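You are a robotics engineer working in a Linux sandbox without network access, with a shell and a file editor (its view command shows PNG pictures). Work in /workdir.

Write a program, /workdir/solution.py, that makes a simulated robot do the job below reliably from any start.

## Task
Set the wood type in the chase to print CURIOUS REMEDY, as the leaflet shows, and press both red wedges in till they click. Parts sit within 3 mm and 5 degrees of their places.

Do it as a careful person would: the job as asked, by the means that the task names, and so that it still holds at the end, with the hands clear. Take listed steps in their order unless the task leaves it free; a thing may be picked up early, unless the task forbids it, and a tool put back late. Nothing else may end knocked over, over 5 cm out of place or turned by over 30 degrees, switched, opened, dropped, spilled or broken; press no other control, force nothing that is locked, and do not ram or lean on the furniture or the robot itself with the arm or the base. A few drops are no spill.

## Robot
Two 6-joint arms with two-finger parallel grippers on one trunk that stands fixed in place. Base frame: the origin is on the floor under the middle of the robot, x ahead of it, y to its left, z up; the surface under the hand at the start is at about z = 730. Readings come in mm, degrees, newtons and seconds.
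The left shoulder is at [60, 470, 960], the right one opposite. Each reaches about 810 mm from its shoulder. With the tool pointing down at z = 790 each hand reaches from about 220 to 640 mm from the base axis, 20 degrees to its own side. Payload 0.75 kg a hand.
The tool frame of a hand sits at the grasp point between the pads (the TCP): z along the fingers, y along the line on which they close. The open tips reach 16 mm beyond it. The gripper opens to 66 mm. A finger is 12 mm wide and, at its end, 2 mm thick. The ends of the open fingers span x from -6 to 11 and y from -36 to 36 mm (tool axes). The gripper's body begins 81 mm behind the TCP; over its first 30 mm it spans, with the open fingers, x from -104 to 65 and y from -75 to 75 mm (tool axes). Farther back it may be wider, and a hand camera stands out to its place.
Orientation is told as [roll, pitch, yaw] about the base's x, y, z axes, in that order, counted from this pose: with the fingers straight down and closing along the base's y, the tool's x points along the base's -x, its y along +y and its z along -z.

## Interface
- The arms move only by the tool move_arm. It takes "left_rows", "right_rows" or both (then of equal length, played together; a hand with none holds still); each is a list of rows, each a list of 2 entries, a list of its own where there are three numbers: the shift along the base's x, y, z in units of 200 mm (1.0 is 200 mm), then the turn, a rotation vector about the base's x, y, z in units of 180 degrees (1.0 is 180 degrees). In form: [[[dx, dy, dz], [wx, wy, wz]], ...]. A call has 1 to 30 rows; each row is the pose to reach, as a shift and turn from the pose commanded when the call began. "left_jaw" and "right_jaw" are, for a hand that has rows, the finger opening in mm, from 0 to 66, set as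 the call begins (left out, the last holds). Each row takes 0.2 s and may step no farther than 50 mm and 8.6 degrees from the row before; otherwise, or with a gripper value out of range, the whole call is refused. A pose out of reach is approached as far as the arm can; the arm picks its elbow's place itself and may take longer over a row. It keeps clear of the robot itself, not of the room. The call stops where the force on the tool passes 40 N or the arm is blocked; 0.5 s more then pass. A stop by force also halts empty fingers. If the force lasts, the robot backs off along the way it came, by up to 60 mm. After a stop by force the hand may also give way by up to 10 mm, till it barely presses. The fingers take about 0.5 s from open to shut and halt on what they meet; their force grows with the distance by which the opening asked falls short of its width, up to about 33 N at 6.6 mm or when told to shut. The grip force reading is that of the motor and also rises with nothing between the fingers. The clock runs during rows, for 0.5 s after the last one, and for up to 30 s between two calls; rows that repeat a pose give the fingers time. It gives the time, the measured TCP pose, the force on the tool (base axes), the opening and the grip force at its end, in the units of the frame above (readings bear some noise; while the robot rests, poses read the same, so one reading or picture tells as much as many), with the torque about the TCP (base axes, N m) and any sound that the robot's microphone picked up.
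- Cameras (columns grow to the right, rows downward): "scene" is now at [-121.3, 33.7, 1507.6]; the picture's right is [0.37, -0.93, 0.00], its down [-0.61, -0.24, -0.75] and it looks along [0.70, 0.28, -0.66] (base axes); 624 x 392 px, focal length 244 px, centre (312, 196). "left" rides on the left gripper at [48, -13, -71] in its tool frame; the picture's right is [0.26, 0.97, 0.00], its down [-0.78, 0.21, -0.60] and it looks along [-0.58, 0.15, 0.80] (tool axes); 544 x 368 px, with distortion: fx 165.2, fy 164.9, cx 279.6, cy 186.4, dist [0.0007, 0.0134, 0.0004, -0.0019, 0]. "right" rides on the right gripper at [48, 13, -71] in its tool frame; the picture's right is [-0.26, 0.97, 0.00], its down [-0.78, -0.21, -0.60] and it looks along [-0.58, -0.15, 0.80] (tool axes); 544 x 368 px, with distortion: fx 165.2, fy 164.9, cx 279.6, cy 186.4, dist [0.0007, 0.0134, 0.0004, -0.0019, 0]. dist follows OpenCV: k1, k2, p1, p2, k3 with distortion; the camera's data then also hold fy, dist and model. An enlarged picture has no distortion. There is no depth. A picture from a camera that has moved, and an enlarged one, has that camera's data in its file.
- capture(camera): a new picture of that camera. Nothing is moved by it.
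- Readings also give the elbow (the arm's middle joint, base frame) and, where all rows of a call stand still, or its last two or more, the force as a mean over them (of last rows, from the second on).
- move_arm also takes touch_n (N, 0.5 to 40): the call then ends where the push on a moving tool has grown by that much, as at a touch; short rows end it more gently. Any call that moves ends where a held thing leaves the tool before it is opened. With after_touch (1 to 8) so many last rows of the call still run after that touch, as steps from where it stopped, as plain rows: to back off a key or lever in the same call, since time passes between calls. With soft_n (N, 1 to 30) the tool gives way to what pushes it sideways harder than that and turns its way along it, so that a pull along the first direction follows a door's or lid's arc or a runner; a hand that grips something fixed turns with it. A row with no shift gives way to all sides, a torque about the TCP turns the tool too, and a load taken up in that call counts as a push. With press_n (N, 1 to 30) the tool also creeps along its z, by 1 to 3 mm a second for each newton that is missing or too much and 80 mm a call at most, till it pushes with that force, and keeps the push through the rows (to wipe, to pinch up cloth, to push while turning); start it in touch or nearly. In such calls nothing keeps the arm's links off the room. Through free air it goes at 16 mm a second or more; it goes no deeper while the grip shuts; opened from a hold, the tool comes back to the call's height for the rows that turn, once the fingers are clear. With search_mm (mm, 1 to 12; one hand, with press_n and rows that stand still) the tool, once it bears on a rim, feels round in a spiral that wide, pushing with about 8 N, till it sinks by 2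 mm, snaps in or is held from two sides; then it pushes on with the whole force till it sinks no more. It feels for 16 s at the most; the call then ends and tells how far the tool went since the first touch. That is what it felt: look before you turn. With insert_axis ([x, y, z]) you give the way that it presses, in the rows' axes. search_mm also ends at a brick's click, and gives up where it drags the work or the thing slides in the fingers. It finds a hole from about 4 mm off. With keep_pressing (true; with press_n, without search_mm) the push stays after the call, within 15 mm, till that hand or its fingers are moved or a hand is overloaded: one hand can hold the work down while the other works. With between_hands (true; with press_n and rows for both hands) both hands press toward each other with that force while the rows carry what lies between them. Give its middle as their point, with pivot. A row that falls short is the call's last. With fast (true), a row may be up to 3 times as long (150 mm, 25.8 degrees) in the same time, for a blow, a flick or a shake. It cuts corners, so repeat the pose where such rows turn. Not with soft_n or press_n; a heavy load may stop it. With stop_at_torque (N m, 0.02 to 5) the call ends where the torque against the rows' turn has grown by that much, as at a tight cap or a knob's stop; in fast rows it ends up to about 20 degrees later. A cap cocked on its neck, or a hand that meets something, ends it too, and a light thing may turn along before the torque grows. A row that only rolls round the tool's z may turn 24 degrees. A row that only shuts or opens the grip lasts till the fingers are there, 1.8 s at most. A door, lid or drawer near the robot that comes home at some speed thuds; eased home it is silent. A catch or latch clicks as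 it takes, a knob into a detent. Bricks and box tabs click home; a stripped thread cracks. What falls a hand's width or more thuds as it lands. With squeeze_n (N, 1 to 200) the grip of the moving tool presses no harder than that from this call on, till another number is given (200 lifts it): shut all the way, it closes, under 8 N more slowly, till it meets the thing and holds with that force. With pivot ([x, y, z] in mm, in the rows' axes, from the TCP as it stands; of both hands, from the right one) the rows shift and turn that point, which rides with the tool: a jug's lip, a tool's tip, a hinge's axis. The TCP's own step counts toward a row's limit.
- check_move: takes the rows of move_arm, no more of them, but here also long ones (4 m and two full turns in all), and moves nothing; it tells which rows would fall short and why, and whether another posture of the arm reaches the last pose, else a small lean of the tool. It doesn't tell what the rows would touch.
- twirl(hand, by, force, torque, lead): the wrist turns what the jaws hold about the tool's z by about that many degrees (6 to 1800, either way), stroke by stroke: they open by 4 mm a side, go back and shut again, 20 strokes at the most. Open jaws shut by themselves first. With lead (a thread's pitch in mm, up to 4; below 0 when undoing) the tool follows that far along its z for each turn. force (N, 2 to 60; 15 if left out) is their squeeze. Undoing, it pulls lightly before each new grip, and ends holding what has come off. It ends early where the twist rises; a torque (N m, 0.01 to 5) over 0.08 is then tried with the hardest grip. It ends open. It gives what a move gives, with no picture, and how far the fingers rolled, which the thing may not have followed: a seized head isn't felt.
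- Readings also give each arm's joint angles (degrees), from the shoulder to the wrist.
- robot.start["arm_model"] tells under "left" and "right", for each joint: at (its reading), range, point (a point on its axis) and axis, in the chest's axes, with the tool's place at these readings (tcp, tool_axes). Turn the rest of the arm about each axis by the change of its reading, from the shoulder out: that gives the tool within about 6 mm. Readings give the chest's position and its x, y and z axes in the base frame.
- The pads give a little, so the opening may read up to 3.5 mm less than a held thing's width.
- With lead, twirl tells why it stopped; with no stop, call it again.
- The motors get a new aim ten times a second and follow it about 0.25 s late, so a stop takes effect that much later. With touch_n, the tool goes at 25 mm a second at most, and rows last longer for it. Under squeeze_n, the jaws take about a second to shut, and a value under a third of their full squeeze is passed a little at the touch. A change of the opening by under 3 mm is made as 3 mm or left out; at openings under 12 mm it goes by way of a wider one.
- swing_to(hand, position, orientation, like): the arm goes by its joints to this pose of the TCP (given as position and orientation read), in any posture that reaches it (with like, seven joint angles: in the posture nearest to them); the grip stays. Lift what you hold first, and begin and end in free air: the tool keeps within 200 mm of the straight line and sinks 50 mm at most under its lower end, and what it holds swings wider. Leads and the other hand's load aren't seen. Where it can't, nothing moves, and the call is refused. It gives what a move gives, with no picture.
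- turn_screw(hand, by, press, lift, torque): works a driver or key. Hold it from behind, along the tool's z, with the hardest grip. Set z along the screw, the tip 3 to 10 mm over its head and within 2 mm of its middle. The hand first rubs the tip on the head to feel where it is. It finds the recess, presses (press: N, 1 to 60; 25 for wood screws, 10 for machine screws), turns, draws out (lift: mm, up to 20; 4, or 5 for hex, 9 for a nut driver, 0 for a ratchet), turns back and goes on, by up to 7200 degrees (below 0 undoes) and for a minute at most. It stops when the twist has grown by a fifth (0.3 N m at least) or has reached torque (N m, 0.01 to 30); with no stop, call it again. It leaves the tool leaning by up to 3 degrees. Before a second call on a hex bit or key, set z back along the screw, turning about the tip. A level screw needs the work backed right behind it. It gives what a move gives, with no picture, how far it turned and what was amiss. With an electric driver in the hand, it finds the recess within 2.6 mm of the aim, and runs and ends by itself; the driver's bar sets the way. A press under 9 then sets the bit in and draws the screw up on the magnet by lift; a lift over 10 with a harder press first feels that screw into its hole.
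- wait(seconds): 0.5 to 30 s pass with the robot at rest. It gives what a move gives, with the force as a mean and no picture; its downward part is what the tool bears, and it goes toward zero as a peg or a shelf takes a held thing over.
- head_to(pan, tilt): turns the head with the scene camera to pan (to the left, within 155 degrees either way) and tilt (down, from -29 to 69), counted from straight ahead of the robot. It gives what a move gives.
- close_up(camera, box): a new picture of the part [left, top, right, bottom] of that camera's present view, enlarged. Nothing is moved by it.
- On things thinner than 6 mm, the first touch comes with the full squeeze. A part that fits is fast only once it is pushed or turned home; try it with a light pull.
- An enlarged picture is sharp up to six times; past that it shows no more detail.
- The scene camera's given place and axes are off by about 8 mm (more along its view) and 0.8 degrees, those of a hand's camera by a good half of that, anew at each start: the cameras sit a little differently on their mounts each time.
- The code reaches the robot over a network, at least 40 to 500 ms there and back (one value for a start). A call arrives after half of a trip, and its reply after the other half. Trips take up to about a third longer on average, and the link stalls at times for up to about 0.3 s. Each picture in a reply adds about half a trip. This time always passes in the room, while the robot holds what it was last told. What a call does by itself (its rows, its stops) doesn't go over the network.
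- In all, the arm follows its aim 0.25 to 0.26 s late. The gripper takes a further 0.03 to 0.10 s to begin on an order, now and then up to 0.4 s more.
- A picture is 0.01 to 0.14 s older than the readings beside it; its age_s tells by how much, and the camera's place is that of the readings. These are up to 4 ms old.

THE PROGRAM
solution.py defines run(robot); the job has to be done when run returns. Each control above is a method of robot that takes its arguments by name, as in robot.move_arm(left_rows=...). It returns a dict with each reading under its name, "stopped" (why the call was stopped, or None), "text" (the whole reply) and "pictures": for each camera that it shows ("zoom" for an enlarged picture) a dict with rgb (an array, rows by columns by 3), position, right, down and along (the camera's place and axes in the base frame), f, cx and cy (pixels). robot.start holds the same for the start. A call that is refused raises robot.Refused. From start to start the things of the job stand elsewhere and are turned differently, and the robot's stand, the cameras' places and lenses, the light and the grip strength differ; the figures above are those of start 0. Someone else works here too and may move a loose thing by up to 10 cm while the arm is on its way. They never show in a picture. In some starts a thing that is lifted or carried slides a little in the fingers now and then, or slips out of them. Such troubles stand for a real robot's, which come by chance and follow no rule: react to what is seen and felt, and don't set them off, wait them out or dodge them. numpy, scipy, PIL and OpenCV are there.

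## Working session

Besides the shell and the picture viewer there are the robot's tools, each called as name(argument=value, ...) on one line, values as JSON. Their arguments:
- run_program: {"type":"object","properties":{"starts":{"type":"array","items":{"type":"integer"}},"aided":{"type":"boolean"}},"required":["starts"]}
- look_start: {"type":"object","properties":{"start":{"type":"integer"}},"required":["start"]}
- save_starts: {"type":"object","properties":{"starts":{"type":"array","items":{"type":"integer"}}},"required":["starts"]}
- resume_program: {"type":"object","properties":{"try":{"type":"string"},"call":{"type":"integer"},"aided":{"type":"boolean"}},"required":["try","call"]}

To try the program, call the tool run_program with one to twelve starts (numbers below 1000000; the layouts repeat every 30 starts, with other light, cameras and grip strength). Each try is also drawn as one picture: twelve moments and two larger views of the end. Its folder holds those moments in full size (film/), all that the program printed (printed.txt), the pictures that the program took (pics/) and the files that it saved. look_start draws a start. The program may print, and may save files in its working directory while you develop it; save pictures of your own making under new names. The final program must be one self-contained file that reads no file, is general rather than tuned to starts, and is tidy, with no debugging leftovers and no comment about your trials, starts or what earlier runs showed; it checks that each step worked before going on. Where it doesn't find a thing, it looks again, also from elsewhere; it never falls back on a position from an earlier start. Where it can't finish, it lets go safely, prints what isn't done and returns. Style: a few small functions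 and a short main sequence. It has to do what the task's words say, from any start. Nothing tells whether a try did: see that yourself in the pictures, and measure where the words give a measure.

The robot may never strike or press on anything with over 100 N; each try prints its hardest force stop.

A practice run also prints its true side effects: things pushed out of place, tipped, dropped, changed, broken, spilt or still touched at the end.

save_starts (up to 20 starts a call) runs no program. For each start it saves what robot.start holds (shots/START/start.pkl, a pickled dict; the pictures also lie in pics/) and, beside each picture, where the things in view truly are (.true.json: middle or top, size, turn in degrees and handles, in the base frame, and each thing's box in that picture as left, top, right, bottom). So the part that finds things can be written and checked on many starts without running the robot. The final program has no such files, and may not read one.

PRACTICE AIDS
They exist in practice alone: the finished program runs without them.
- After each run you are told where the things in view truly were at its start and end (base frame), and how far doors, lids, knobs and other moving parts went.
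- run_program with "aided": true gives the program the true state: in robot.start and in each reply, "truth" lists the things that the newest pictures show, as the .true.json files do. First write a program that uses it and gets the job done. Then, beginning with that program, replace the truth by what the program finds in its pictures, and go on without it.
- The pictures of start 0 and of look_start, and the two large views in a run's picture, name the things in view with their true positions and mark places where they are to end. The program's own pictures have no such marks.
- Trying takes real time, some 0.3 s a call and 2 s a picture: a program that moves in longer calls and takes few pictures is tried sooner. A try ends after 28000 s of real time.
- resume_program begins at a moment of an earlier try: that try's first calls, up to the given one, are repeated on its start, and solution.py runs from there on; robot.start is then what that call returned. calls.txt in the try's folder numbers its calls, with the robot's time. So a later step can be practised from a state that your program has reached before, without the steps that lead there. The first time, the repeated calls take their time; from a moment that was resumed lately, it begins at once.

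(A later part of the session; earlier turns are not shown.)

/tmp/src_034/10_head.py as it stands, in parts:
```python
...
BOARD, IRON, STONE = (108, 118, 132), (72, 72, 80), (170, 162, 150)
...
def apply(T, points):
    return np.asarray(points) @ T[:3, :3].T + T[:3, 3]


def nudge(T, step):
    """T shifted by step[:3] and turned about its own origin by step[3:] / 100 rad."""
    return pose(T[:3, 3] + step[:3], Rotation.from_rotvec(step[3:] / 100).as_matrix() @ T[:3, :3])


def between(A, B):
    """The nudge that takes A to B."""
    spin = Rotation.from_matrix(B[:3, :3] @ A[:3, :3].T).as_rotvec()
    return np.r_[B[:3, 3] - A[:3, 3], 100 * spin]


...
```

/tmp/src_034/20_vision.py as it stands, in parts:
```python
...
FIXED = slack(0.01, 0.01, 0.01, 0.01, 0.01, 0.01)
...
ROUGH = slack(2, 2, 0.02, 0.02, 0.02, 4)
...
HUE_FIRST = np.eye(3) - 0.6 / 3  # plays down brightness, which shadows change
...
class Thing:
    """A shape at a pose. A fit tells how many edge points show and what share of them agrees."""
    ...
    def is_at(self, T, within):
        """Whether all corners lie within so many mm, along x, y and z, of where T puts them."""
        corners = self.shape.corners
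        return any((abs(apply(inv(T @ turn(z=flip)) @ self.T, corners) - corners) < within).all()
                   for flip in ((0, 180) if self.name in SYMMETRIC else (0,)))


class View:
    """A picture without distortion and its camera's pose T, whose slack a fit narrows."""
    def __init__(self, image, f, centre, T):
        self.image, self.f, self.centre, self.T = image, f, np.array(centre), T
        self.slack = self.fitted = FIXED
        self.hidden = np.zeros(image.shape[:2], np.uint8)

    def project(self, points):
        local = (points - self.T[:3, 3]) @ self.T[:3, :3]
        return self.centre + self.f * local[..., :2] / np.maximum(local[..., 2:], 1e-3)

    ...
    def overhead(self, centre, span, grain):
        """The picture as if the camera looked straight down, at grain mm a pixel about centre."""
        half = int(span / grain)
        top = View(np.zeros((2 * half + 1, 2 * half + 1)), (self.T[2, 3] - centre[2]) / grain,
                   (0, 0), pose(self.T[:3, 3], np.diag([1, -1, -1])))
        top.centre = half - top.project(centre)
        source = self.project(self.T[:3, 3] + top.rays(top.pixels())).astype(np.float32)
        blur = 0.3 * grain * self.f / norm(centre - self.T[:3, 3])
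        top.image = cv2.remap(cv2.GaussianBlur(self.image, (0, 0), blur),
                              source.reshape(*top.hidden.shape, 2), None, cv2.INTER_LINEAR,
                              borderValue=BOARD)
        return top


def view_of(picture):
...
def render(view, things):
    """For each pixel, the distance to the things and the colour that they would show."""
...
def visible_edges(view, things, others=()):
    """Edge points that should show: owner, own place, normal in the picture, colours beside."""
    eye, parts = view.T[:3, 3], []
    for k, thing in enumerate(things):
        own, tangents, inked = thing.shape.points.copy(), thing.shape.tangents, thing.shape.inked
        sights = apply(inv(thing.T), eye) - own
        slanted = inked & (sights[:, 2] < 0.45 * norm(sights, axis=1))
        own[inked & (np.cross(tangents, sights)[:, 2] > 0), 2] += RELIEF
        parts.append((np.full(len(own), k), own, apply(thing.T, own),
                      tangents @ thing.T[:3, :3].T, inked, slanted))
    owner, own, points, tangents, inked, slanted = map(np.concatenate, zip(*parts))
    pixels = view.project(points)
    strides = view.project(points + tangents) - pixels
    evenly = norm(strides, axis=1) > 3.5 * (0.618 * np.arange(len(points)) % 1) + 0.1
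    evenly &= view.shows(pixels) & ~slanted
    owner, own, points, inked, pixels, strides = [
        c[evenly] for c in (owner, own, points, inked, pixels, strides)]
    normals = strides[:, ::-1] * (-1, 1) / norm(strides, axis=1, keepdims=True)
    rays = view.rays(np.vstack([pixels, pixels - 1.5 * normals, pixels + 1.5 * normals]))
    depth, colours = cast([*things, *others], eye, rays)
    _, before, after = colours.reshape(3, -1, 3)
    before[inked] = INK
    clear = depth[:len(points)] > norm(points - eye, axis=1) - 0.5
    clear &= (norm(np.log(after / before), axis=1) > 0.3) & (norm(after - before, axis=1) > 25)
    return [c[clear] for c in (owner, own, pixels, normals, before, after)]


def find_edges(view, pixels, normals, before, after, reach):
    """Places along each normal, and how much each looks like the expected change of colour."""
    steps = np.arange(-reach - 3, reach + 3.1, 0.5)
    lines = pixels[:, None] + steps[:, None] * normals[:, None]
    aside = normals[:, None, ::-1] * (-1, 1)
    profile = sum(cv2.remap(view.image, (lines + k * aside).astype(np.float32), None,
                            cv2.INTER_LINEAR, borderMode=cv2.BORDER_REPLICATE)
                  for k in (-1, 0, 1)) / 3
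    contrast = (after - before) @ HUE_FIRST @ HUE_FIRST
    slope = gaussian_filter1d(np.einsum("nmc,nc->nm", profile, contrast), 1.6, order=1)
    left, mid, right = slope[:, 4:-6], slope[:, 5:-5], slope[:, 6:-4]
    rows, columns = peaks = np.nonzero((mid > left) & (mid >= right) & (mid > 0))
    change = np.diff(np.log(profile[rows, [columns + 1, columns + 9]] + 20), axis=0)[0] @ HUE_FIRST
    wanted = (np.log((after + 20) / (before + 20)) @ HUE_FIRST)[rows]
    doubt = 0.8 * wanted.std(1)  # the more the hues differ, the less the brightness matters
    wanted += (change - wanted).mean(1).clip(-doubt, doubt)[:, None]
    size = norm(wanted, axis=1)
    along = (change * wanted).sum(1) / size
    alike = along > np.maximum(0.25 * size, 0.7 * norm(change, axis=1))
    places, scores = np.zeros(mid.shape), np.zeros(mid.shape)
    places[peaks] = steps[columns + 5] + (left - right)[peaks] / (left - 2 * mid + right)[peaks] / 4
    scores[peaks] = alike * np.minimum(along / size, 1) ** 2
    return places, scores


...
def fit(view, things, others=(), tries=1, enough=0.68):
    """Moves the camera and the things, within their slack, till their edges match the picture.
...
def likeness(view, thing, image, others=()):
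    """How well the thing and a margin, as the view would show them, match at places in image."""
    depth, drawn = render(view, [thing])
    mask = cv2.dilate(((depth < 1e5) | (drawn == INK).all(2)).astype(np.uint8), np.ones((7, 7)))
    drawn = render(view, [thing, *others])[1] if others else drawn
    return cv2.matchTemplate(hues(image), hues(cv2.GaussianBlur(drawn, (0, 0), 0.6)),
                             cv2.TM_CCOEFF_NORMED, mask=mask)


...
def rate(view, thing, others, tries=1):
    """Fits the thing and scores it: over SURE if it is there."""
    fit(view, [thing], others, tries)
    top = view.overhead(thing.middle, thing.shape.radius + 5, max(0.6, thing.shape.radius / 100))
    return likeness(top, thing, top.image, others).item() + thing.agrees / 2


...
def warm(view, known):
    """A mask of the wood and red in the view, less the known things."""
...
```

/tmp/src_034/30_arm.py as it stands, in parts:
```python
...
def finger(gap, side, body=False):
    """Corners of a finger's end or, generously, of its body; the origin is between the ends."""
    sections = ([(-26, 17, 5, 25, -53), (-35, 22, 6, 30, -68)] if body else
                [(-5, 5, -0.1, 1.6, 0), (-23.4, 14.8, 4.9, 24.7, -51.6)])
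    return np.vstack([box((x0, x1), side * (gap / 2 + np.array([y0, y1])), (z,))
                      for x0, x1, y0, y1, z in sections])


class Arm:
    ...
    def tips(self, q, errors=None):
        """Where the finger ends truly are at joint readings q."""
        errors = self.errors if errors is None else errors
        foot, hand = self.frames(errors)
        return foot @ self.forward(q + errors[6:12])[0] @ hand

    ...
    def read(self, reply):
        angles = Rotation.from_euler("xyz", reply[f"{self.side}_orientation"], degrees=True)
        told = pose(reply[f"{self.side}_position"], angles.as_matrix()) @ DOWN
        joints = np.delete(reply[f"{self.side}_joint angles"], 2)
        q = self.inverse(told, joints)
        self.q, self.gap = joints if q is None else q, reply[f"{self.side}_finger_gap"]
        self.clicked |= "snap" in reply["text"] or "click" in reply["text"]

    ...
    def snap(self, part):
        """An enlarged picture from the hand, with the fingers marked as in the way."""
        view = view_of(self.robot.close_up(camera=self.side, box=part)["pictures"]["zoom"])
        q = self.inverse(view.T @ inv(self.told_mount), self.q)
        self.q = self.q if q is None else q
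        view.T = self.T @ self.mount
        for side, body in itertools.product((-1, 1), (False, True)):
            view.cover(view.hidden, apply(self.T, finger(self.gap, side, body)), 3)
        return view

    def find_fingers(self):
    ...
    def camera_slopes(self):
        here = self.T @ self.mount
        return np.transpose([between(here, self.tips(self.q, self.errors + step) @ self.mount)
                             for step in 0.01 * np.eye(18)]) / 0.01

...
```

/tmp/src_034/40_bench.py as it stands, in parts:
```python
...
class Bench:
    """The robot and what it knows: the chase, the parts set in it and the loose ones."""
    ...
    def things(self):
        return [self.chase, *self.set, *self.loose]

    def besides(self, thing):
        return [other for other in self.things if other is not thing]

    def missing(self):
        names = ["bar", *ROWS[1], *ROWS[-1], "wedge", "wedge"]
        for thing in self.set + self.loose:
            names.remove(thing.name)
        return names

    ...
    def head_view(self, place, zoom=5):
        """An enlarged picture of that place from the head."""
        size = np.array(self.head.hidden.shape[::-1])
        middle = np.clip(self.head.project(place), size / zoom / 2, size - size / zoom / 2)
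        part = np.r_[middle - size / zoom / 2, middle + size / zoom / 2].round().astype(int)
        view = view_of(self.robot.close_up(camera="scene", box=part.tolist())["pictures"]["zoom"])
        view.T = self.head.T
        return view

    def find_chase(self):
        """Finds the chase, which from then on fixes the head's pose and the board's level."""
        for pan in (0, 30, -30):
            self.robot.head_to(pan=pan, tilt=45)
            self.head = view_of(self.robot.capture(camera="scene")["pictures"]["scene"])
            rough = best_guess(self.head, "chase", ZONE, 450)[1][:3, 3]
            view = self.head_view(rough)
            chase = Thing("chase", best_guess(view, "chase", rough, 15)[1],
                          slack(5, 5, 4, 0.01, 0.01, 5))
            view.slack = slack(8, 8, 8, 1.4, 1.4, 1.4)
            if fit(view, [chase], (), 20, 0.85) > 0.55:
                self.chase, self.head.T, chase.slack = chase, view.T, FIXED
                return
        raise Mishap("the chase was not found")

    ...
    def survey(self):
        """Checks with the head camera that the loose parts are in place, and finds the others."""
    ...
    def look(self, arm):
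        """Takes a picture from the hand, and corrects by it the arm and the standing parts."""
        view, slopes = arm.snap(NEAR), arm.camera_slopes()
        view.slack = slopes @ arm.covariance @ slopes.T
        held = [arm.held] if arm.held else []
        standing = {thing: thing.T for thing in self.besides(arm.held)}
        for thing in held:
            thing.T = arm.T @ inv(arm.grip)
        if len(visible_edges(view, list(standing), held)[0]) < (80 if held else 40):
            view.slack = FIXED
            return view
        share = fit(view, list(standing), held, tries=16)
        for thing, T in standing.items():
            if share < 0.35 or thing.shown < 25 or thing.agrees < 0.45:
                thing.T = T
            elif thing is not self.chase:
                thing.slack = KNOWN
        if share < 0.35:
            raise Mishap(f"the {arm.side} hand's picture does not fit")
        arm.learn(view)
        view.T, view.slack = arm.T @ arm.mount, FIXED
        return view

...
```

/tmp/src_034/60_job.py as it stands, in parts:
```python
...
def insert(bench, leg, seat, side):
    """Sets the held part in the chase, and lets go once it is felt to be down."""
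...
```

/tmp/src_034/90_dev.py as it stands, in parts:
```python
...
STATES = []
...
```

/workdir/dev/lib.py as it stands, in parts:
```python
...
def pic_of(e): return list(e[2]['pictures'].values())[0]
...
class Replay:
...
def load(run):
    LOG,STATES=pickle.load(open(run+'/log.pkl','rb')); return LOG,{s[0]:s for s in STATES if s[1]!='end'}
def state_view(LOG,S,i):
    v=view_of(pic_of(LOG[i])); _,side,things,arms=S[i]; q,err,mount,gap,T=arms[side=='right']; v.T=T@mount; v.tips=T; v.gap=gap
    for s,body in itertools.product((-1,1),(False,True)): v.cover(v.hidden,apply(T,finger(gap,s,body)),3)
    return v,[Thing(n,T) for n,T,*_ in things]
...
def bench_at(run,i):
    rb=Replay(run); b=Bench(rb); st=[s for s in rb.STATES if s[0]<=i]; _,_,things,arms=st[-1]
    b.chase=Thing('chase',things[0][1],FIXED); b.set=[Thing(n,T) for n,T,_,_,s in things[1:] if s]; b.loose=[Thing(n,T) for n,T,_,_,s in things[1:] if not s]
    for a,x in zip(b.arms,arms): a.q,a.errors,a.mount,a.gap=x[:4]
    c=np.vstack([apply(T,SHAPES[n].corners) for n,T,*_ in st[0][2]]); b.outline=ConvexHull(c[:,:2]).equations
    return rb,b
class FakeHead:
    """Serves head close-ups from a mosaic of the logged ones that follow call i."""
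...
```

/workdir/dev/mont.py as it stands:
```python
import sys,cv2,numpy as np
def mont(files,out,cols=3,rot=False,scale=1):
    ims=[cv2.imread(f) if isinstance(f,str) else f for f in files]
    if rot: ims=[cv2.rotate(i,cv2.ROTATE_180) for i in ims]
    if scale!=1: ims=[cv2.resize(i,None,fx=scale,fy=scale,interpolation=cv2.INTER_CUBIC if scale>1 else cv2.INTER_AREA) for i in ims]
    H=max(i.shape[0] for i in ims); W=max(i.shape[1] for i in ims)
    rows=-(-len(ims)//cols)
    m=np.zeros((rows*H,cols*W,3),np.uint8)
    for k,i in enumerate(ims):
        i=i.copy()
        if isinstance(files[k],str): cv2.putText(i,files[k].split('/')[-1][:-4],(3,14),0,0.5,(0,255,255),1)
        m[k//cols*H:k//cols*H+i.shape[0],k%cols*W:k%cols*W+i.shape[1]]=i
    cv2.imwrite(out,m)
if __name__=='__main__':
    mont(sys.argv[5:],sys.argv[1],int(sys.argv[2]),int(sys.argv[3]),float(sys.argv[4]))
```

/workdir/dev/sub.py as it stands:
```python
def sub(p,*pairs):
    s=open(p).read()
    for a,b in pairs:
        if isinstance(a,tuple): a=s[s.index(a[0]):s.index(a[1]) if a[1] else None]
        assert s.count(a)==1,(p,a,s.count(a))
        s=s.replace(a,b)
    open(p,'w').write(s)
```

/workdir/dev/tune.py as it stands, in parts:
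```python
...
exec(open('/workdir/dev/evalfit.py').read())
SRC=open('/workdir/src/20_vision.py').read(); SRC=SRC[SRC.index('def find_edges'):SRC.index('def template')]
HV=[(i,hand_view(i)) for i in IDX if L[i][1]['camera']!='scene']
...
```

View /tmp/a.png

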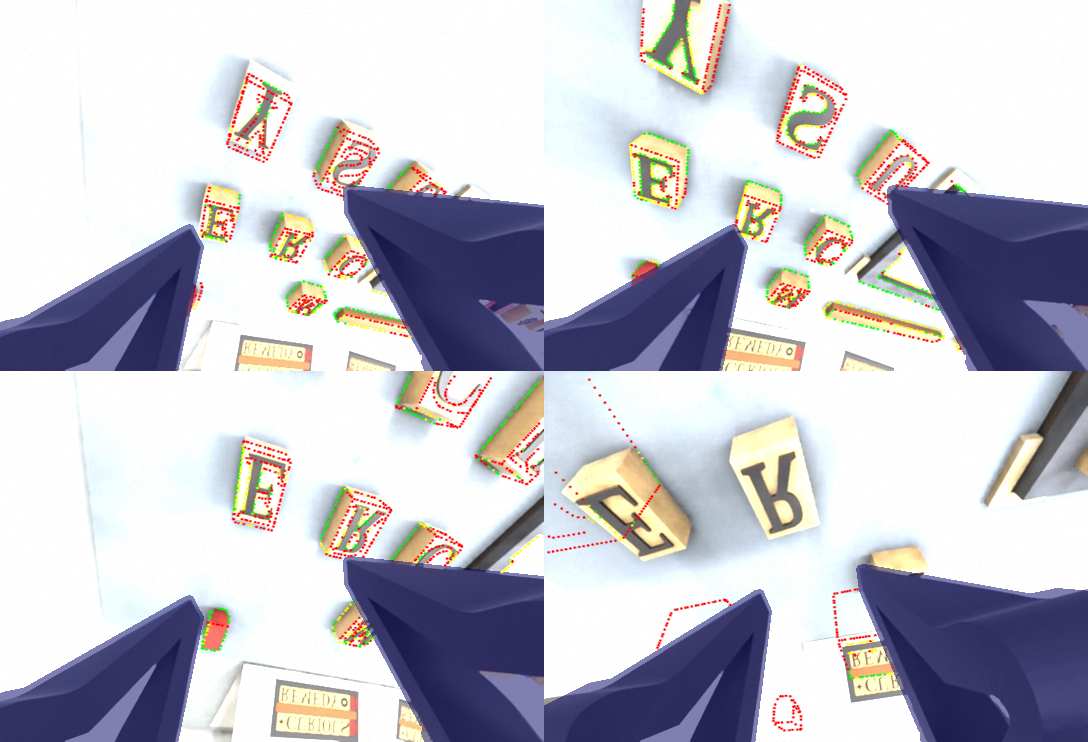

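```bash
cd /workdir && cat > /tmp/t.py <<'P'
exec(open('/workdir/dev/lib.py').read())
ims=[]
for run in ('034_start68','034_start69','034_start72'):
    LOG,S=load('runs/'+run); p=LOG[0][2]['pictures']['right']
    print(run,{k:v for k,v in p.items() if k not in('rgb','right','down','along','dist','position')},LOG[0][2]['right_position'],LOG[0][2]['right_orientation'])
    ims.append(p['rgb'][:,:,::-1])
    ks=[i for i,e in enumerate(LOG) if e[0]=='close_up' and e[1]['camera']=='right']
    print([(i,int(pic_of(LOG[i])['rgb'].mean())) for i in ks])
    ims+= [cv2.resize(pic_of(LOG[i])['rgb'][:,:,::-1],(544,368)) for i in ks[:2]]
    print([(e[0],list(e[2].get('pictures',{}))) for e in LOG[:8]])
mont(ims,'/tmp/a.png',3,scale=0.7)
P
python3 /tmp/t.py; ls shots | head -50 | tr '\n' ' '
```

```text
034_start68 {'f': 165.2, 'cx': 279.6, 'cy': 186.4, 'fy': 164.9, 'model': 'radial', 'age_s': 0.116} [392.5, -203.2, 1002.1] [-0.6, 0.6, 0.2]
[(8, 211), (21, 217), (23, 212), (25, 211), (137, 201), (147, 205), (157, 198), (167, 201), (177, 204)]
[('start', ['scene', 'right', 'left']), ('move_arm', []), ('swing_to', []), ('move_arm', []), ('close_up', ['zoom']), ('move_arm', []), ('swing_to', []), ('move_arm', [])]
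034_start69 {'f': 165.2, 'cx': 279.6, 'cy': 186.4, 'fy': 164.9, 'model': 'radial', 'age_s': 0.049} [374.9, -181.4, 1003.4] [-0.6, 0.7, 0.2]
[(10, 155), (22, 144), (139, 119), (143, 124), (146, 128), (197, 126), (201, 131), (204, 136), (234, 134), (238, 129), (241, 135), (288, 140), (292, 124), (295, 122)]
[('start', ['scene', 'right', 'left']), ('move_arm', []), ('swing_to', []), ('move_arm', []), ('close_up', ['zoom']), ('move_arm', []), ('close_up', ['zoom']), ('move_arm', [])]
034_start72 {'f': 165.2, 'cx': 279.6, 'cy': 186.4, 'fy': 164.9, 'model': 'radial', 'age_s': 0.034} [336.3, -106.7, 1034.2] [-0.8, 0.6, 0.2]
[(8, 118), (21, 109), (169, 96), (173, 91), (176, 97), (226, 89), (231, 105), (234, 104), (263, 96), (267, 118), (270, 104), (315, 89), (319, 84), (322, 87)]
[('start', ['scene', 'right', 'left']), ('move_arm', []), ('swing_to', []), ('move_arm', []), ('close_up', ['zoom']), ('move_arm', []), ('swing_to', []), ('move_arm', [])]
0 1 10 1000 11 12 13 14 15 16 17 18 19 2 20 21 22 23 24 25 26 27 28 29 3 30 31 4 5 50017 6 7 8 9 999983 
```

View /tmp/a.png

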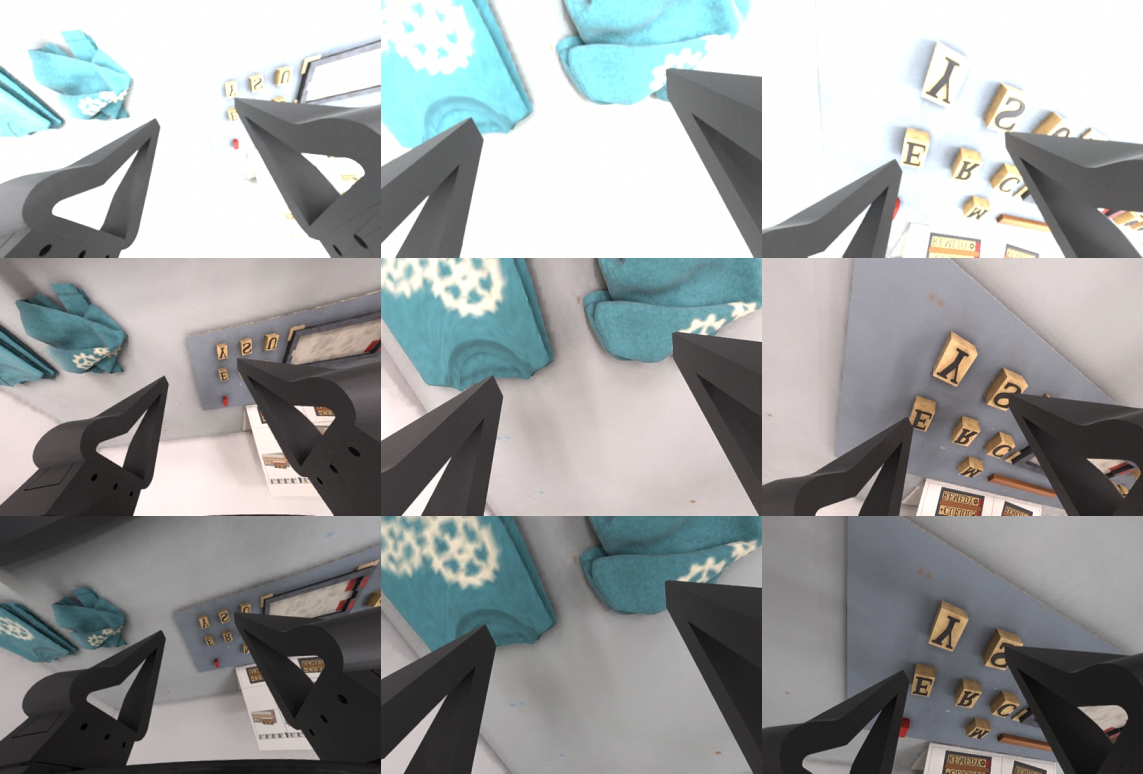

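save_starts(starts=[2000,2001,2002,2003,2004,2005,2006,2007,2008,2009,2010,2011,2012,2013,2014,2015,2016,2017,2018,2019])

```text
shots/2000: start.pkl, pics/000_scene.true.json, pics/000_right.true.json, pics/000_left.true.json
shots/2001: start.pkl, pics/000_scene.true.json, pics/000_right.true.json, pics/000_left.true.json
shots/2002: start.pkl, pics/000_scene.true.json, pics/000_right.true.json, pics/000_left.true.json
shots/2003: start.pkl, pics/000_scene.true.json, pics/000_right.true.json, pics/000_left.true.json
shots/2004: start.pkl, pics/000_scene.true.json, pics/000_right.true.json, pics/000_left.true.json
shots/2005: start.pkl, pics/000_scene.true.json, pics/000_right.true.json, pics/000_left.true.json
shots/2006: start.pkl, pics/000_scene.true.json, pics/000_right.true.json, pics/000_left.true.json
shots/2007: start.pkl, pics/000_scene.true.json, pics/000_right.true.json, pics/000_left.true.json
shots/2008: start.pkl, pics/000_scene.true.json, pics/000_right.true.json, pics/000_left.true.json
shots/2009: start.pkl, pics/000_scene.true.json, pics/000_right.true.json, pics/000_left.true.json
shots/2010: start.pkl, pics/000_scene.true.json, pics/000_right.true.json, pics/000_left.true.json
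shots/2011: start.pkl, pics/000_scene.true.json, pics/000_right.true.json, pics/000_left.true.json
shots/2012: start.pkl, pics/000_scene.true.json, pics/000_right.true.json, pics/000_left.true.json
shots/2013: start.pkl, pics/000_scene.true.json, pics/000_right.true.json, pics/000_left.true.json
shots/2014: start.pkl, pics/000_scene.true.json, pics/000_right.true.json, pics/000_left.true.json
shots/2015: start.pkl, pics/000_scene.true.json, pics/000_right.true.json, pics/000_left.true.json
shots/2016: start.pkl, pics/000_scene.true.json, pics/000_right.true.json, pics/000_left.true.json
shots/2017: start.pkl, pics/000_scene.true.json, pics/000_right.true.json, pics/000_left.true.json
shots/2018: start.pkl, pics/000_scene.true.json, pics/000_right.true.json, pics/000_left.true.json
shots/2019: start.pkl, pics/000_scene.true.json, pics/000_right.true.json, pics/000_left.true.json
```

save_starts(starts=[2020,2021,2022,2023,2024,2025,2026,2027,2028,2029,2030,2031,2032,2033,2034,2035,2036,2037,2038,2039])

```text
shots/2020: start.pkl, pics/000_scene.true.json, pics/000_right.true.json, pics/000_left.true.json
shots/2021: start.pkl, pics/000_scene.true.json, pics/000_right.true.json, pics/000_left.true.json
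shots/2022: start.pkl, pics/000_scene.true.json, pics/000_right.true.json, pics/000_left.true.json
shots/2023: start.pkl, pics/000_scene.true.json, pics/000_right.true.json, pics/000_left.true.json
shots/2024: start.pkl, pics/000_scene.true.json, pics/000_right.true.json, pics/000_left.true.json
shots/2025: start.pkl, pics/000_scene.true.json, pics/000_right.true.json, pics/000_left.true.json
shots/2026: start.pkl, pics/000_scene.true.json, pics/000_right.true.json, pics/000_left.true.json
shots/2027: start.pkl, pics/000_scene.true.json, pics/000_right.true.json, pics/000_left.true.json
shots/2028: start.pkl, pics/000_scene.true.json, pics/000_right.true.json, pics/000_left.true.json
shots/2029: start.pkl, pics/000_scene.true.json, pics/000_right.true.json, pics/000_left.true.json
shots/2030: start.pkl, pics/000_scene.true.json, pics/000_right.true.json, pics/000_left.true.json
shots/2031: start.pkl, pics/000_scene.true.json, pics/000_right.true.json, pics/000_left.true.json
shots/2032: start.pkl, pics/000_scene.true.json, pics/000_right.true.json, pics/000_left.true.json
shots/2033: start.pkl, pics/000_scene.true.json, pics/000_right.true.json, pics/000_left.true.json
shots/2034: start.pkl, pics/000_scene.true.json, pics/000_right.true.json, pics/000_left.true.json
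shots/2035: start.pkl, pics/000_scene.true.json, pics/000_right.true.json, pics/000_left.true.json
shots/2036: start.pkl, pics/000_scene.true.json, pics/000_right.true.json, pics/000_left.true.json
shots/2037: start.pkl, pics/000_scene.true.json, pics/000_right.true.json, pics/000_left.true.json
shots/2038: start.pkl, pics/000_scene.true.json, pics/000_right.true.json, pics/000_left.true.json
shots/2039: start.pkl, pics/000_scene.true.json, pics/000_right.true.json, pics/000_left.true.json
```

save_starts(starts=[2040,2041,2042,2043,2044,2045,2046,2047,2048,2049,2050,2051,2052,2053,2054,2055,2056,2057,2058,2059])

```text
shots/2040: start.pkl, pics/000_scene.true.json, pics/000_right.true.json, pics/000_left.true.json
shots/2041: start.pkl, pics/000_scene.true.json, pics/000_right.true.json, pics/000_left.true.json
shots/2042: start.pkl, pics/000_scene.true.json, pics/000_right.true.json, pics/000_left.true.json
shots/2043: start.pkl, pics/000_scene.true.json, pics/000_right.true.json, pics/000_left.true.json
shots/2044: start.pkl, pics/000_scene.true.json, pics/000_right.true.json, pics/000_left.true.json
shots/2045: start.pkl, pics/000_scene.true.json, pics/000_right.true.json, pics/000_left.true.json
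shots/2046: start.pkl, pics/000_scene.true.json, pics/000_right.true.json, pics/000_left.true.json
shots/2047: start.pkl, pics/000_scene.true.json, pics/000_right.true.json, pics/000_left.true.json
shots/2048: start.pkl, pics/000_scene.true.json, pics/000_right.true.json, pics/000_left.true.json
shots/2049: start.pkl, pics/000_scene.true.json, pics/000_right.true.json, pics/000_left.true.json
shots/2050: start.pkl, pics/000_scene.true.json, pics/000_right.true.json, pics/000_left.true.json
shots/2051: start.pkl, pics/000_scene.true.json, pics/000_right.true.json, pics/000_left.true.json
shots/2052: start.pkl, pics/000_scene.true.json, pics/000_right.true.json, pics/000_left.true.json
shots/2053: start.pkl, pics/000_scene.true.json, pics/000_right.true.json, pics/000_left.true.json
shots/2054: start.pkl, pics/000_scene.true.json, pics/000_right.true.json, pics/000_left.true.json
shots/2055: start.pkl, pics/000_scene.true.json, pics/000_right.true.json, pics/000_left.true.json
shots/2056: start.pkl, pics/000_scene.true.json, pics/000_right.true.json, pics/000_left.true.json
shots/2057: start.pkl, pics/000_scene.true.json, pics/000_right.true.json, pics/000_left.true.json
shots/2058: start.pkl, pics/000_scene.true.json, pics/000_right.true.json, pics/000_left.true.json
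shots/2059: start.pkl, pics/000_scene.true.json, pics/000_right.true.json, pics/000_left.true.json
```

save_starts(starts=[2060,2061,2062,2063,2064,2065,2066,2067,2068,2069,2070,2071,2072,2073,2074,2075,2076,2077,2078,2079])

```text
shots/2060: start.pkl, pics/000_scene.true.json, pics/000_right.true.json, pics/000_left.true.json
shots/2061: start.pkl, pics/000_scene.true.json, pics/000_right.true.json, pics/000_left.true.json
shots/2062: start.pkl, pics/000_scene.true.json, pics/000_right.true.json, pics/000_left.true.json
shots/2063: start.pkl, pics/000_scene.true.json, pics/000_right.true.json, pics/000_left.true.json
shots/2064: start.pkl, pics/000_scene.true.json, pics/000_right.true.json, pics/000_left.true.json
shots/2065: start.pkl, pics/000_scene.true.json, pics/000_right.true.json, pics/000_left.true.json
shots/2066: start.pkl, pics/000_scene.true.json, pics/000_right.true.json, pics/000_left.true.json
shots/2067: start.pkl, pics/000_scene.true.json, pics/000_right.true.json, pics/000_left.true.json
shots/2068: start.pkl, pics/000_scene.true.json, pics/000_right.true.json, pics/000_left.true.json
shots/2069: start.pkl, pics/000_scene.true.json, pics/000_right.true.json, pics/000_left.true.json
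shots/2070: start.pkl, pics/000_scene.true.json, pics/000_right.true.json, pics/000_left.true.json
shots/2071: start.pkl, pics/000_scene.true.json, pics/000_right.true.json, pics/000_left.true.json
shots/2072: start.pkl, pics/000_scene.true.json, pics/000_right.true.json, pics/000_left.true.json
shots/2073: start.pkl, pics/000_scene.true.json, pics/000_right.true.json, pics/000_left.true.json
shots/2074: start.pkl, pics/000_scene.true.json, pics/000_right.true.json, pics/000_left.true.json
shots/2075: start.pkl, pics/000_scene.true.json, pics/000_right.true.json, pics/000_left.true.json
shots/2076: start.pkl, pics/000_scene.true.json, pics/000_right.true.json, pics/000_left.true.json
shots/2077: start.pkl, pics/000_scene.true.json, pics/000_right.true.json, pics/000_left.true.json
shots/2078: start.pkl, pics/000_scene.true.json, pics/000_right.true.json, pics/000_left.true.json
shots/2079: start.pkl, pics/000_scene.true.json, pics/000_right.true.json, pics/000_left.true.json
```

save_starts(starts=[2080,2081,2082,2083,2084,2085,2086,2087,2088,2089,2090,2091,2092,2093,2094,2095,2096,2097,2098,2099])

```text
shots/2080: start.pkl, pics/000_scene.true.json, pics/000_right.true.json, pics/000_left.true.json
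shots/2081: start.pkl, pics/000_scene.true.json, pics/000_right.true.json, pics/000_left.true.json
shots/2082: start.pkl, pics/000_scene.true.json, pics/000_right.true.json, pics/000_left.true.json
shots/2083: start.pkl, pics/000_scene.true.json, pics/000_right.true.json, pics/000_left.true.json
shots/2084: start.pkl, pics/000_scene.true.json, pics/000_right.true.json, pics/000_left.true.json
shots/2085: start.pkl, pics/000_scene.true.json, pics/000_right.true.json, pics/000_left.true.json
shots/2086: start.pkl, pics/000_scene.true.json, pics/000_right.true.json, pics/000_left.true.json
shots/2087: start.pkl, pics/000_scene.true.json, pics/000_right.true.json, pics/000_left.true.json
shots/2088: start.pkl, pics/000_scene.true.json, pics/000_right.true.json, pics/000_left.true.json
shots/2089: start.pkl, pics/000_scene.true.json, pics/000_right.true.json, pics/000_left.true.json
shots/2090: start.pkl, pics/000_scene.true.json, pics/000_right.true.json, pics/000_left.true.json
shots/2091: start.pkl, pics/000_scene.true.json, pics/000_right.true.json, pics/000_left.true.json
shots/2092: start.pkl, pics/000_scene.true.json, pics/000_right.true.json, pics/000_left.true.json
shots/2093: start.pkl, pics/000_scene.true.json, pics/000_right.true.json, pics/000_left.true.json
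shots/2094: start.pkl, pics/000_scene.true.json, pics/000_right.true.json, pics/000_left.true.json
shots/2095: start.pkl, pics/000_scene.true.json, pics/000_right.true.json, pics/000_left.true.json
shots/2096: start.pkl, pics/000_scene.true.json, pics/000_right.true.json, pics/000_left.true.json
shots/2097: start.pkl, pics/000_scene.true.json, pics/000_right.true.json, pics/000_left.true.json
shots/2098: start.pkl, pics/000_scene.true.json, pics/000_right.true.json, pics/000_left.true.json
shots/2099: start.pkl, pics/000_scene.true.json, pics/000_right.true.json, pics/000_left.true.json
```

```bash
cd /workdir && cat > dev/expo.py <<'P'
import glob,pickle,numpy as np,json
rows={}
for f in glob.glob('shots/*/start.pkl'):
    s=pickle.load(open(f,'rb')); rows[int(f.split('/')[1])]=s['pictures']
for f in sorted(glob.glob('runs/*/pics/000_scene.png')):
    n=int(f.split('start')[1].split('/')[0])
    if n not in rows:
        import cv2
        rows[n]={c:{'rgb':cv2.imread(f.replace('scene',c))[:,:,::-1]} for c in ('scene','left','right')}
print(len(rows))
for c in ('scene','left','right'):
    m=sorted((int(np.percentile(p[c]['rgb'].mean(2),70)),n) for n,p in rows.items())
    print(c,m[:5],m[len(m)//2],m[-8:])
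T={json.dumps(sorted((t['name'],t['centre']) for t in (lambda j:j if isinstance(j,list) else j['things'])(json.load(open(f))))) for f in glob.glob('shots/*/pics/000_scene.true.json')}
print(len(T), len({x for t in T for x in map(str,json.loads(t))}))
P
python3 dev/expo.py
```

```text
183
scene [(121, 2098), (128, 47), (131, 10), (132, 12), (132, 2053)] (172, 2043) [(204, 2009), (204, 2038), (205, 2070), (206, 2016), (216, 71), (217, 78), (235, 50017), (254, 49)]
left [(90, 2087), (102, 2044), (110, 2053), (115, 2020), (117, 12)] (159, 75) [(193, 6), (193, 49), (193, 64), (194, 2068), (195, 2028), (197, 2083), (201, 2097), (225, 50017)]
right [(106, 7), (106, 2006), (111, 2030), (112, 38), (113, 2031)] (143, 2055) [(173, 2051), (176, 2063), (176, 2066), (179, 77), (184, 2011), (188, 43), (195, 69), (254, 68)]
1 16
```

```bash
cd /workdir && python3 - <<'P'
import sys; sys.path.insert(0,'dev')
from sub import sub
sub('src/20_vision.py',
('''        self.hidden = np.zeros(image.shape[:2], np.uint8)
''','''        self.hidden = np.zeros(image.shape[:2], np.uint8)
        self.white = np.inf  # brighter colours are burnt out in it
'''),
('''    clear &= (norm(np.log(after / before), axis=1) > 0.3) & (norm(after - before, axis=1) > 25)
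''','''    low, high = np.minimum((before, after), view.white)
    clear &= (norm(np.log(high / low), axis=1) > 0.3) & (norm(high - low, axis=1) > 25)
'''),
('''    contrast = (after - before) @ HUE_FIRST @ HUE_FIRST
''','''    before, after = np.minimum((before, after), view.white)
    contrast = (after - before) @ HUE_FIRST @ HUE_FIRST
'''))
P
cat > dev/bright.py <<'P'
exec(open('/workdir/dev/lib.py').read())
import re
cv2.setNumThreads(1)
def one(run,i,gain,name,first,mode):
    rb,b=bench_at(run,i); LOG=rb.LOG; S={s[0]:s for s in rb.STATES if s[1]!='end'}
    arm=b.arms[S[i][1]=='right']; v,things=state_view(LOG,S,i); things[0].slack=FIXED
    v.image=np.minimum(v.image*gain,255).round()
    if mode: v.white=mode*255*118/np.median(v.image[v.hidden==0][:,1])
    sl=arm.camera_slopes(); v.slack=sl@arm.covariance@sl.T*(1 if first else 0.02)
    ref=v.T; rng=np.random.default_rng(i)
    if gain!=1 or not first: v.T=nudge(v.T,0.7*rng.multivariate_normal(np.zeros(6),v.slack))
    s=fit(v,things,(),8)
    t=[t for t in things if t.name==name]; t=min(t,key=lambda t:norm(t.middle-v.tips[:3,3])) if t else None
    tip=v.T@inv(arm.mount)
    err=between(v.tips,tip)
    return s,(t.agrees if t else np.nan),norm(err[:3]),v,things
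if __name__=='__main__':
  for mode in map(float,sys.argv[1:]):
    print('mode',mode,'real',[(round(r[0],2)) for r in (one('runs/034_start68',i,1,'R',True,mode) for i in (21,23,25,137,147))])
    for run,gain in (('runs/034_start70',2.6),('runs/034_start73',2.2),('runs/034_start71',1.0)):
        cases=[(int(m[1]),m[2]) for m in re.finditer(r'(?m)^ *(\d+) find (\w+)',open(run+'/notes.txt').read())]
        R=np.array([one(run,i,gain,n,False,mode)[:3] for i,n in cases])
        print('  ',run[-2:],gain,'share',np.percentile(R[:,0],(0,10,50)),'agrees',np.percentile(R[:,1],(0,10,50)),[(c[1],round(r[1],2)) for c,r in zip(cases,R) if r[1]<.5],'err',np.percentile(R[:,2],(50,90,100)))
P
export OMP_NUM_THREADS=1 OPENBLAS_NUM_THREADS=1; (python3 dev/bright.py 0 > /tmp/b0 2>&1 &  python3 dev/bright.py 1 > /tmp/b1 2>&1; wait); sed 's/np.float64//g' /tmp/b0 /tmp/b1
```

```text
mode 0.0 real [(0.18), (0.33), (0.24), (0.09), (0.1)]
   70 2.6 share [0.26 0.39 0.61] agrees [0.26 0.34 0.62] [('star', (0.43)), ('O', (0.38)), ('R', (0.26)), ('E', (0.32)), ('D', (0.43)), ('Y', (0.32)), ('cog', (0.42))] err [0.37 1.16 1.24]
   73 2.2 share [0.25 0.28 0.42] agrees [0.1  0.17 0.38] [('bar', (0.4)), ('star', (0.31)), ('U', (0.48)), ('R', (0.15)), ('I', (0.33)), ('O', (0.21)), ('U', (0.1)), ('S', (0.43)), ('R', (0.38)), ('R', (0.24)), ('E', (0.12)), ('M', (0.37)), ('E', (0.42)), ('E', (0.47)), ('D', (0.27)), ('Y', (0.31)), ('Y', (0.38)), ('cog', (0.24))] err [ 0.48  2.05 10.9 ]
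   71 1.0 share [0.63 0.7  0.76] agrees [0.59 0.76 0.84] [] err [0.41 0.96 1.75]
mode 1.0 real [(0.51), (0.56), (0.45), (0.76), (0.72)]
   70 2.6 share [0.42 0.63 0.79] agrees [0.5  0.62 0.85] [('R', (0.5))] err [0.36 0.84 1.01]
   73 2.2 share [0.43 0.54 0.71] agrees [0.4  0.59 0.78] [('U', (0.4))] err [0.58 1.17 3.23]
   71 1.0 share [0.63 0.7  0.76] agrees [0.59 0.76 0.84] [] err [0.41 0.96 1.75]
```

```bash
cd /workdir && export OMP_NUM_THREADS=1 OPENBLAS_NUM_THREADS=1; (python3 dev/bright.py 0.9 > /tmp/b0 2>&1 &  python3 dev/bright.py 1.12 > /tmp/b1 2>&1; wait); sed 's/np.float64//g' /tmp/b0 /tmp/b1; cat > /tmp/t.py <<'P'
exec(open('/workdir/dev/lib.py').read())
ims=[]
for n in ('027_start49','034_start78'):
    LOG,S=load('runs/'+n); ks=[i for i,e in enumerate(LOG) if e[0]=='close_up' and e[1]['camera']=='scene']
    p=pic_of(LOG[ks[0]])['rgb']; ims.append(p[:,:,::-1]); print(n,[int(np.median(pic_of(LOG[k])['rgb'][...,1])) for k in ks[:6]], p.shape)
for n,c in ((50017,'left'),(50017,'scene')):
    ims.append(pickle.load(open('shots/%d/start.pkl'%n,'rb'))['pictures'][c]['rgb'][:,:,::-1])
mont(ims,'/tmp/a.png',2,scale=0.8)
P
python3 /tmp/t.py
```

```text
mode 0.9 real [(0.52), (0.58), (0.48), (0.78), (0.73)]
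   70 2.6 share [0.44 0.63 0.84] agrees [0.52 0.62 0.91] [] err [0.35 0.8  0.95]
   73 2.2 share [0.48 0.58 0.73] agrees [0.48 0.63 0.82] [('U', (0.48))] err [0.5 1.1 2. ]
   71 1.0 share [0.63 0.71 0.76] agrees [0.59 0.76 0.84] [] err [0.43 0.97 1.75]
mode 1.12 real [(0.51), (0.53), (0.45), (0.75), (0.69)]
   70 2.6 share [0.35 0.57 0.77] agrees [0.4  0.57 0.82] [('R', (0.4))] err [0.36 0.84 1.05]
   73 2.2 share [0.4  0.43 0.65] agrees [0.25 0.46 0.68] [('R', (0.46)), ('O', (0.34)), ('U', (0.25)), ('E', (0.49))] err [0.57 1.28 2.88]
   71 1.0 share [0.63 0.7  0.76] agrees [0.59 0.76 0.84] [] err [0.41 0.96 1.75]
027_start49 [204, 235, 240, 199, 204, 241] (392, 624, 3)
034_start78 [139, 185, 184, 141, 138, 153] (392, 624, 3)
```

View /tmp/a.png

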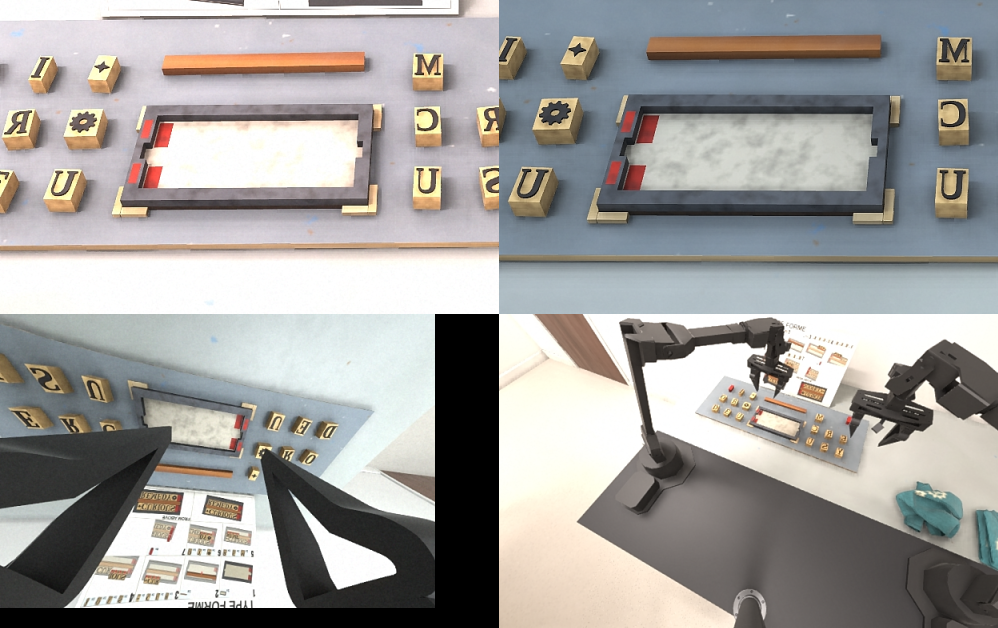

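```bash
cd /workdir && python3 - <<'P'
import sys; sys.path.insert(0,'dev')
from sub import sub
sub('src/20_vision.py',
('''        self.hidden = np.zeros(image.shape[:2], np.uint8)
        self.white = np.inf  # brighter colours are burnt out in it
''','''        self.hidden, self.white = np.zeros(image.shape[:2], np.uint8), np.inf

    def meter(self):
        """Tells from the board's brightness above which level the shapes' colours burn out."""
        self.white = 230 * BOARD[1] / np.median(self.image[self.hidden == 0, 1])
'''),
('''        top.centre = half - top.project(centre)
''','''        top.centre, top.white = half - top.project(centre), self.white
'''),
('''    drawn = render(view, [thing, *others])[1] if others else drawn
''','''    drawn = (render(view, [thing, *others])[1] if others else drawn).clip(0, view.white)
'''))
sub('src/30_arm.py',('''apply(self.T, finger(self.gap, side, body)), 3)
        return view
''','''apply(self.T, finger(self.gap, side, body)), 3)
        return view
'''))
sub('src/40_bench.py',
('''        view.T = self.head.T
        return view
''','''        view.T, view.white = self.head.T, self.head.white
        return view
'''),
('''            view = self.head_view(rough)
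''','''            view = self.head_view(rough)
            view.meter()
'''),
('''                self.chase, self.head.T, chase.slack = chase, view.T, FIXED
''','''                self.chase, chase.slack = chase, FIXED
                self.head.T, self.head.white = view.T, view.white
'''),
('''        view.slack = slopes @ arm.covariance @ slopes.T
''','''        view.slack = slopes @ arm.covariance @ slopes.T
        view.meter()
'''))
P
cat > dev/bright_head.py <<'P'
exec(open('/workdir/dev/lib.py').read())
cv2.setNumThreads(1)
OLD=sys.argv[1]=='old'
if OLD: View.meter=lambda s:None
class Bright:
    def __init__(s,LOG,g):
        s.f=FakeHead(LOG,[k for k,e in enumerate(LOG) if e[0]=='capture'][0]); s.g=g
    def up(s,p): p=dict(p); p['rgb']=np.minimum(p['rgb']*s.g,255).astype('u1'); return p
    def head_to(s,**k): pass
    def capture(s,camera): return {'pictures':{'scene':s.up(s.f.full)}}
    def close_up(s,camera,box): return {'pictures':{'zoom':s.up(s.f.close_up(camera,box)['pictures']['zoom'])}}
for run in sys.argv[3:]:
  for level in map(float,sys.argv[2].split(',')):
    rb=Replay('runs/'+run); b=Bench(rb); LOG=rb.LOG
    k=[i for i,e in enumerate(LOG) if e[0]=='close_up' and e[1]['camera']=='scene'][0]
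    b.robot=Bright(LOG,level/np.median(pic_of(LOG[k])['rgb'][...,1]) if level else 1.0)
    for a in b.arms: a.parked=True
    b.search=lambda *a:None; b.look_from=lambda *a:[]; t0=time.time()
    try: b.find_chase(); b.survey()
    except Mishap as m: print(run,level,m); continue
    st=rb.STATES[0][2]; M=st[0][1]@inv(b.chase.T); ref=[Thing(n,T) for n,T,*_ in st[1:]]
    bad=[t.name for t in b.loose if not any(r.name==t.name and r.is_at(M@t.T,(6,6,6)) for r in ref)]
    sc=sorted(rate(b.head_view(t.middle),Thing(t.name,t.T,ROUGH),b.besides(t)) for t in b.loose)
    print(run,level,'white %.0f'%b.head.white,'chase',between(st[0][1],b.chase.T)[[0,1,2,5]],'missing',b.missing(),'bad',bad,'scores',np.array(sc[:3]),'%.0fs'%(time.time()-t0),flush=True)
P
export OMP_NUM_THREADS=1 OPENBLAS_NUM_THREADS=1; (timeout 560 python3 dev/bright_head.py old 0,225,260 034_start70 034_start73 034_start76 > /tmp/b0 2>&1 &  timeout 560 python3 dev/bright_head.py new 0,225,260 034_start70 034_start73 034_start76 > /tmp/b1 2>&1; wait); cat /tmp/b0; echo; cat /tmp/b1
```

```text
034_start70 0.0 white inf chase [-0.    0.15  0.15 -0.05] missing [] bad [] scores [1.15 1.17 1.18] 100s
034_start70 225.0 white inf chase [-0.01  0.08  0.15  0.02] missing ['star', 'C', 'Y'] bad [] scores [0.96 0.96 0.97] 86s
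034_start70 260.0 white inf chase [-0.02  0.04  0.1   0.06] missing ['star', 'C', 'U', 'R', 'O', 'U', 'S', 'R', 'E', 'E', 'D', 'Y', 'cog'] bad [] scores [0.93 0.96 1.13] 121s
034_start73 0.0 white inf chase [ 0.17 -0.01  0.05  0.04] missing [] bad [] scores [1.18 1.19 1.19] 91s
034_start73 225.0 white inf chase [ 0.13 -0.11  0.05  0.13] missing ['star', 'U', 'E', 'Y'] bad [] scores [0.95 0.98 0.98] 96s

034_start70 0.0 white 214 chase [-0.    0.15  0.15 -0.05] missing [] bad [] scores [1.15 1.17 1.18] 98s
034_start70 225.0 white 121 chase [-0.    0.06  0.17  0.04] missing ['C'] bad [] scores [1.03 1.1  1.1 ] 79s
034_start70 260.0 white 106 chase [-0.03 -0.02  0.14  0.11] missing ['C', 'U', 'S', 'R', 'Y'] bad [] scores [1.02 1.07 1.12] 72s
034_start73 0.0 white 195 chase [ 0.17 -0.01  0.05  0.04] missing [] bad [] scores [1.18 1.19 1.2 ] 90s
034_start73 225.0 white 121 chase [ 0.14 -0.12  0.07  0.14] missing [] bad [] scores [1.07 1.09 1.13] 78s
034_start73 260.0 white 106 chase [ 0.05 -0.25  0.06  0.26] missing ['C', 'U', 'S', 'Y'] bad [] scores [1.04 1.13 1.14] 65s
```

```bash
cd /workdir && cat > /tmp/t.py <<'P'
exec(open('/workdir/dev/lib.py').read())
ims=[]
for run,level in (('034_start70',225),('034_start70',260),('034_start73',260)):
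    LOG,S=load('runs/'+run); ks=[i for i,e in enumerate(LOG) if e[0]=='close_up' and e[1]['camera']=='scene']
    g=level/np.median(pic_of(LOG[ks[0]])['rgb'][...,1])
    v=view_of(pic_of(LOG[ks[3]])); v.image=np.minimum(v.image*g,255)
    m=warm(v,[]); im=v.image.astype('u1')[:,:,::-1].copy()
    cv2.drawContours(im,cv2.findContours(m,cv2.RETR_LIST,cv2.CHAIN_APPROX_NONE)[0],-1,(255,0,255),1); ims.append(im[:260,:420])
mont(ims,'/tmp/a.png',3)
P
python3 /tmp/t.py
```

```text
(no output)
```

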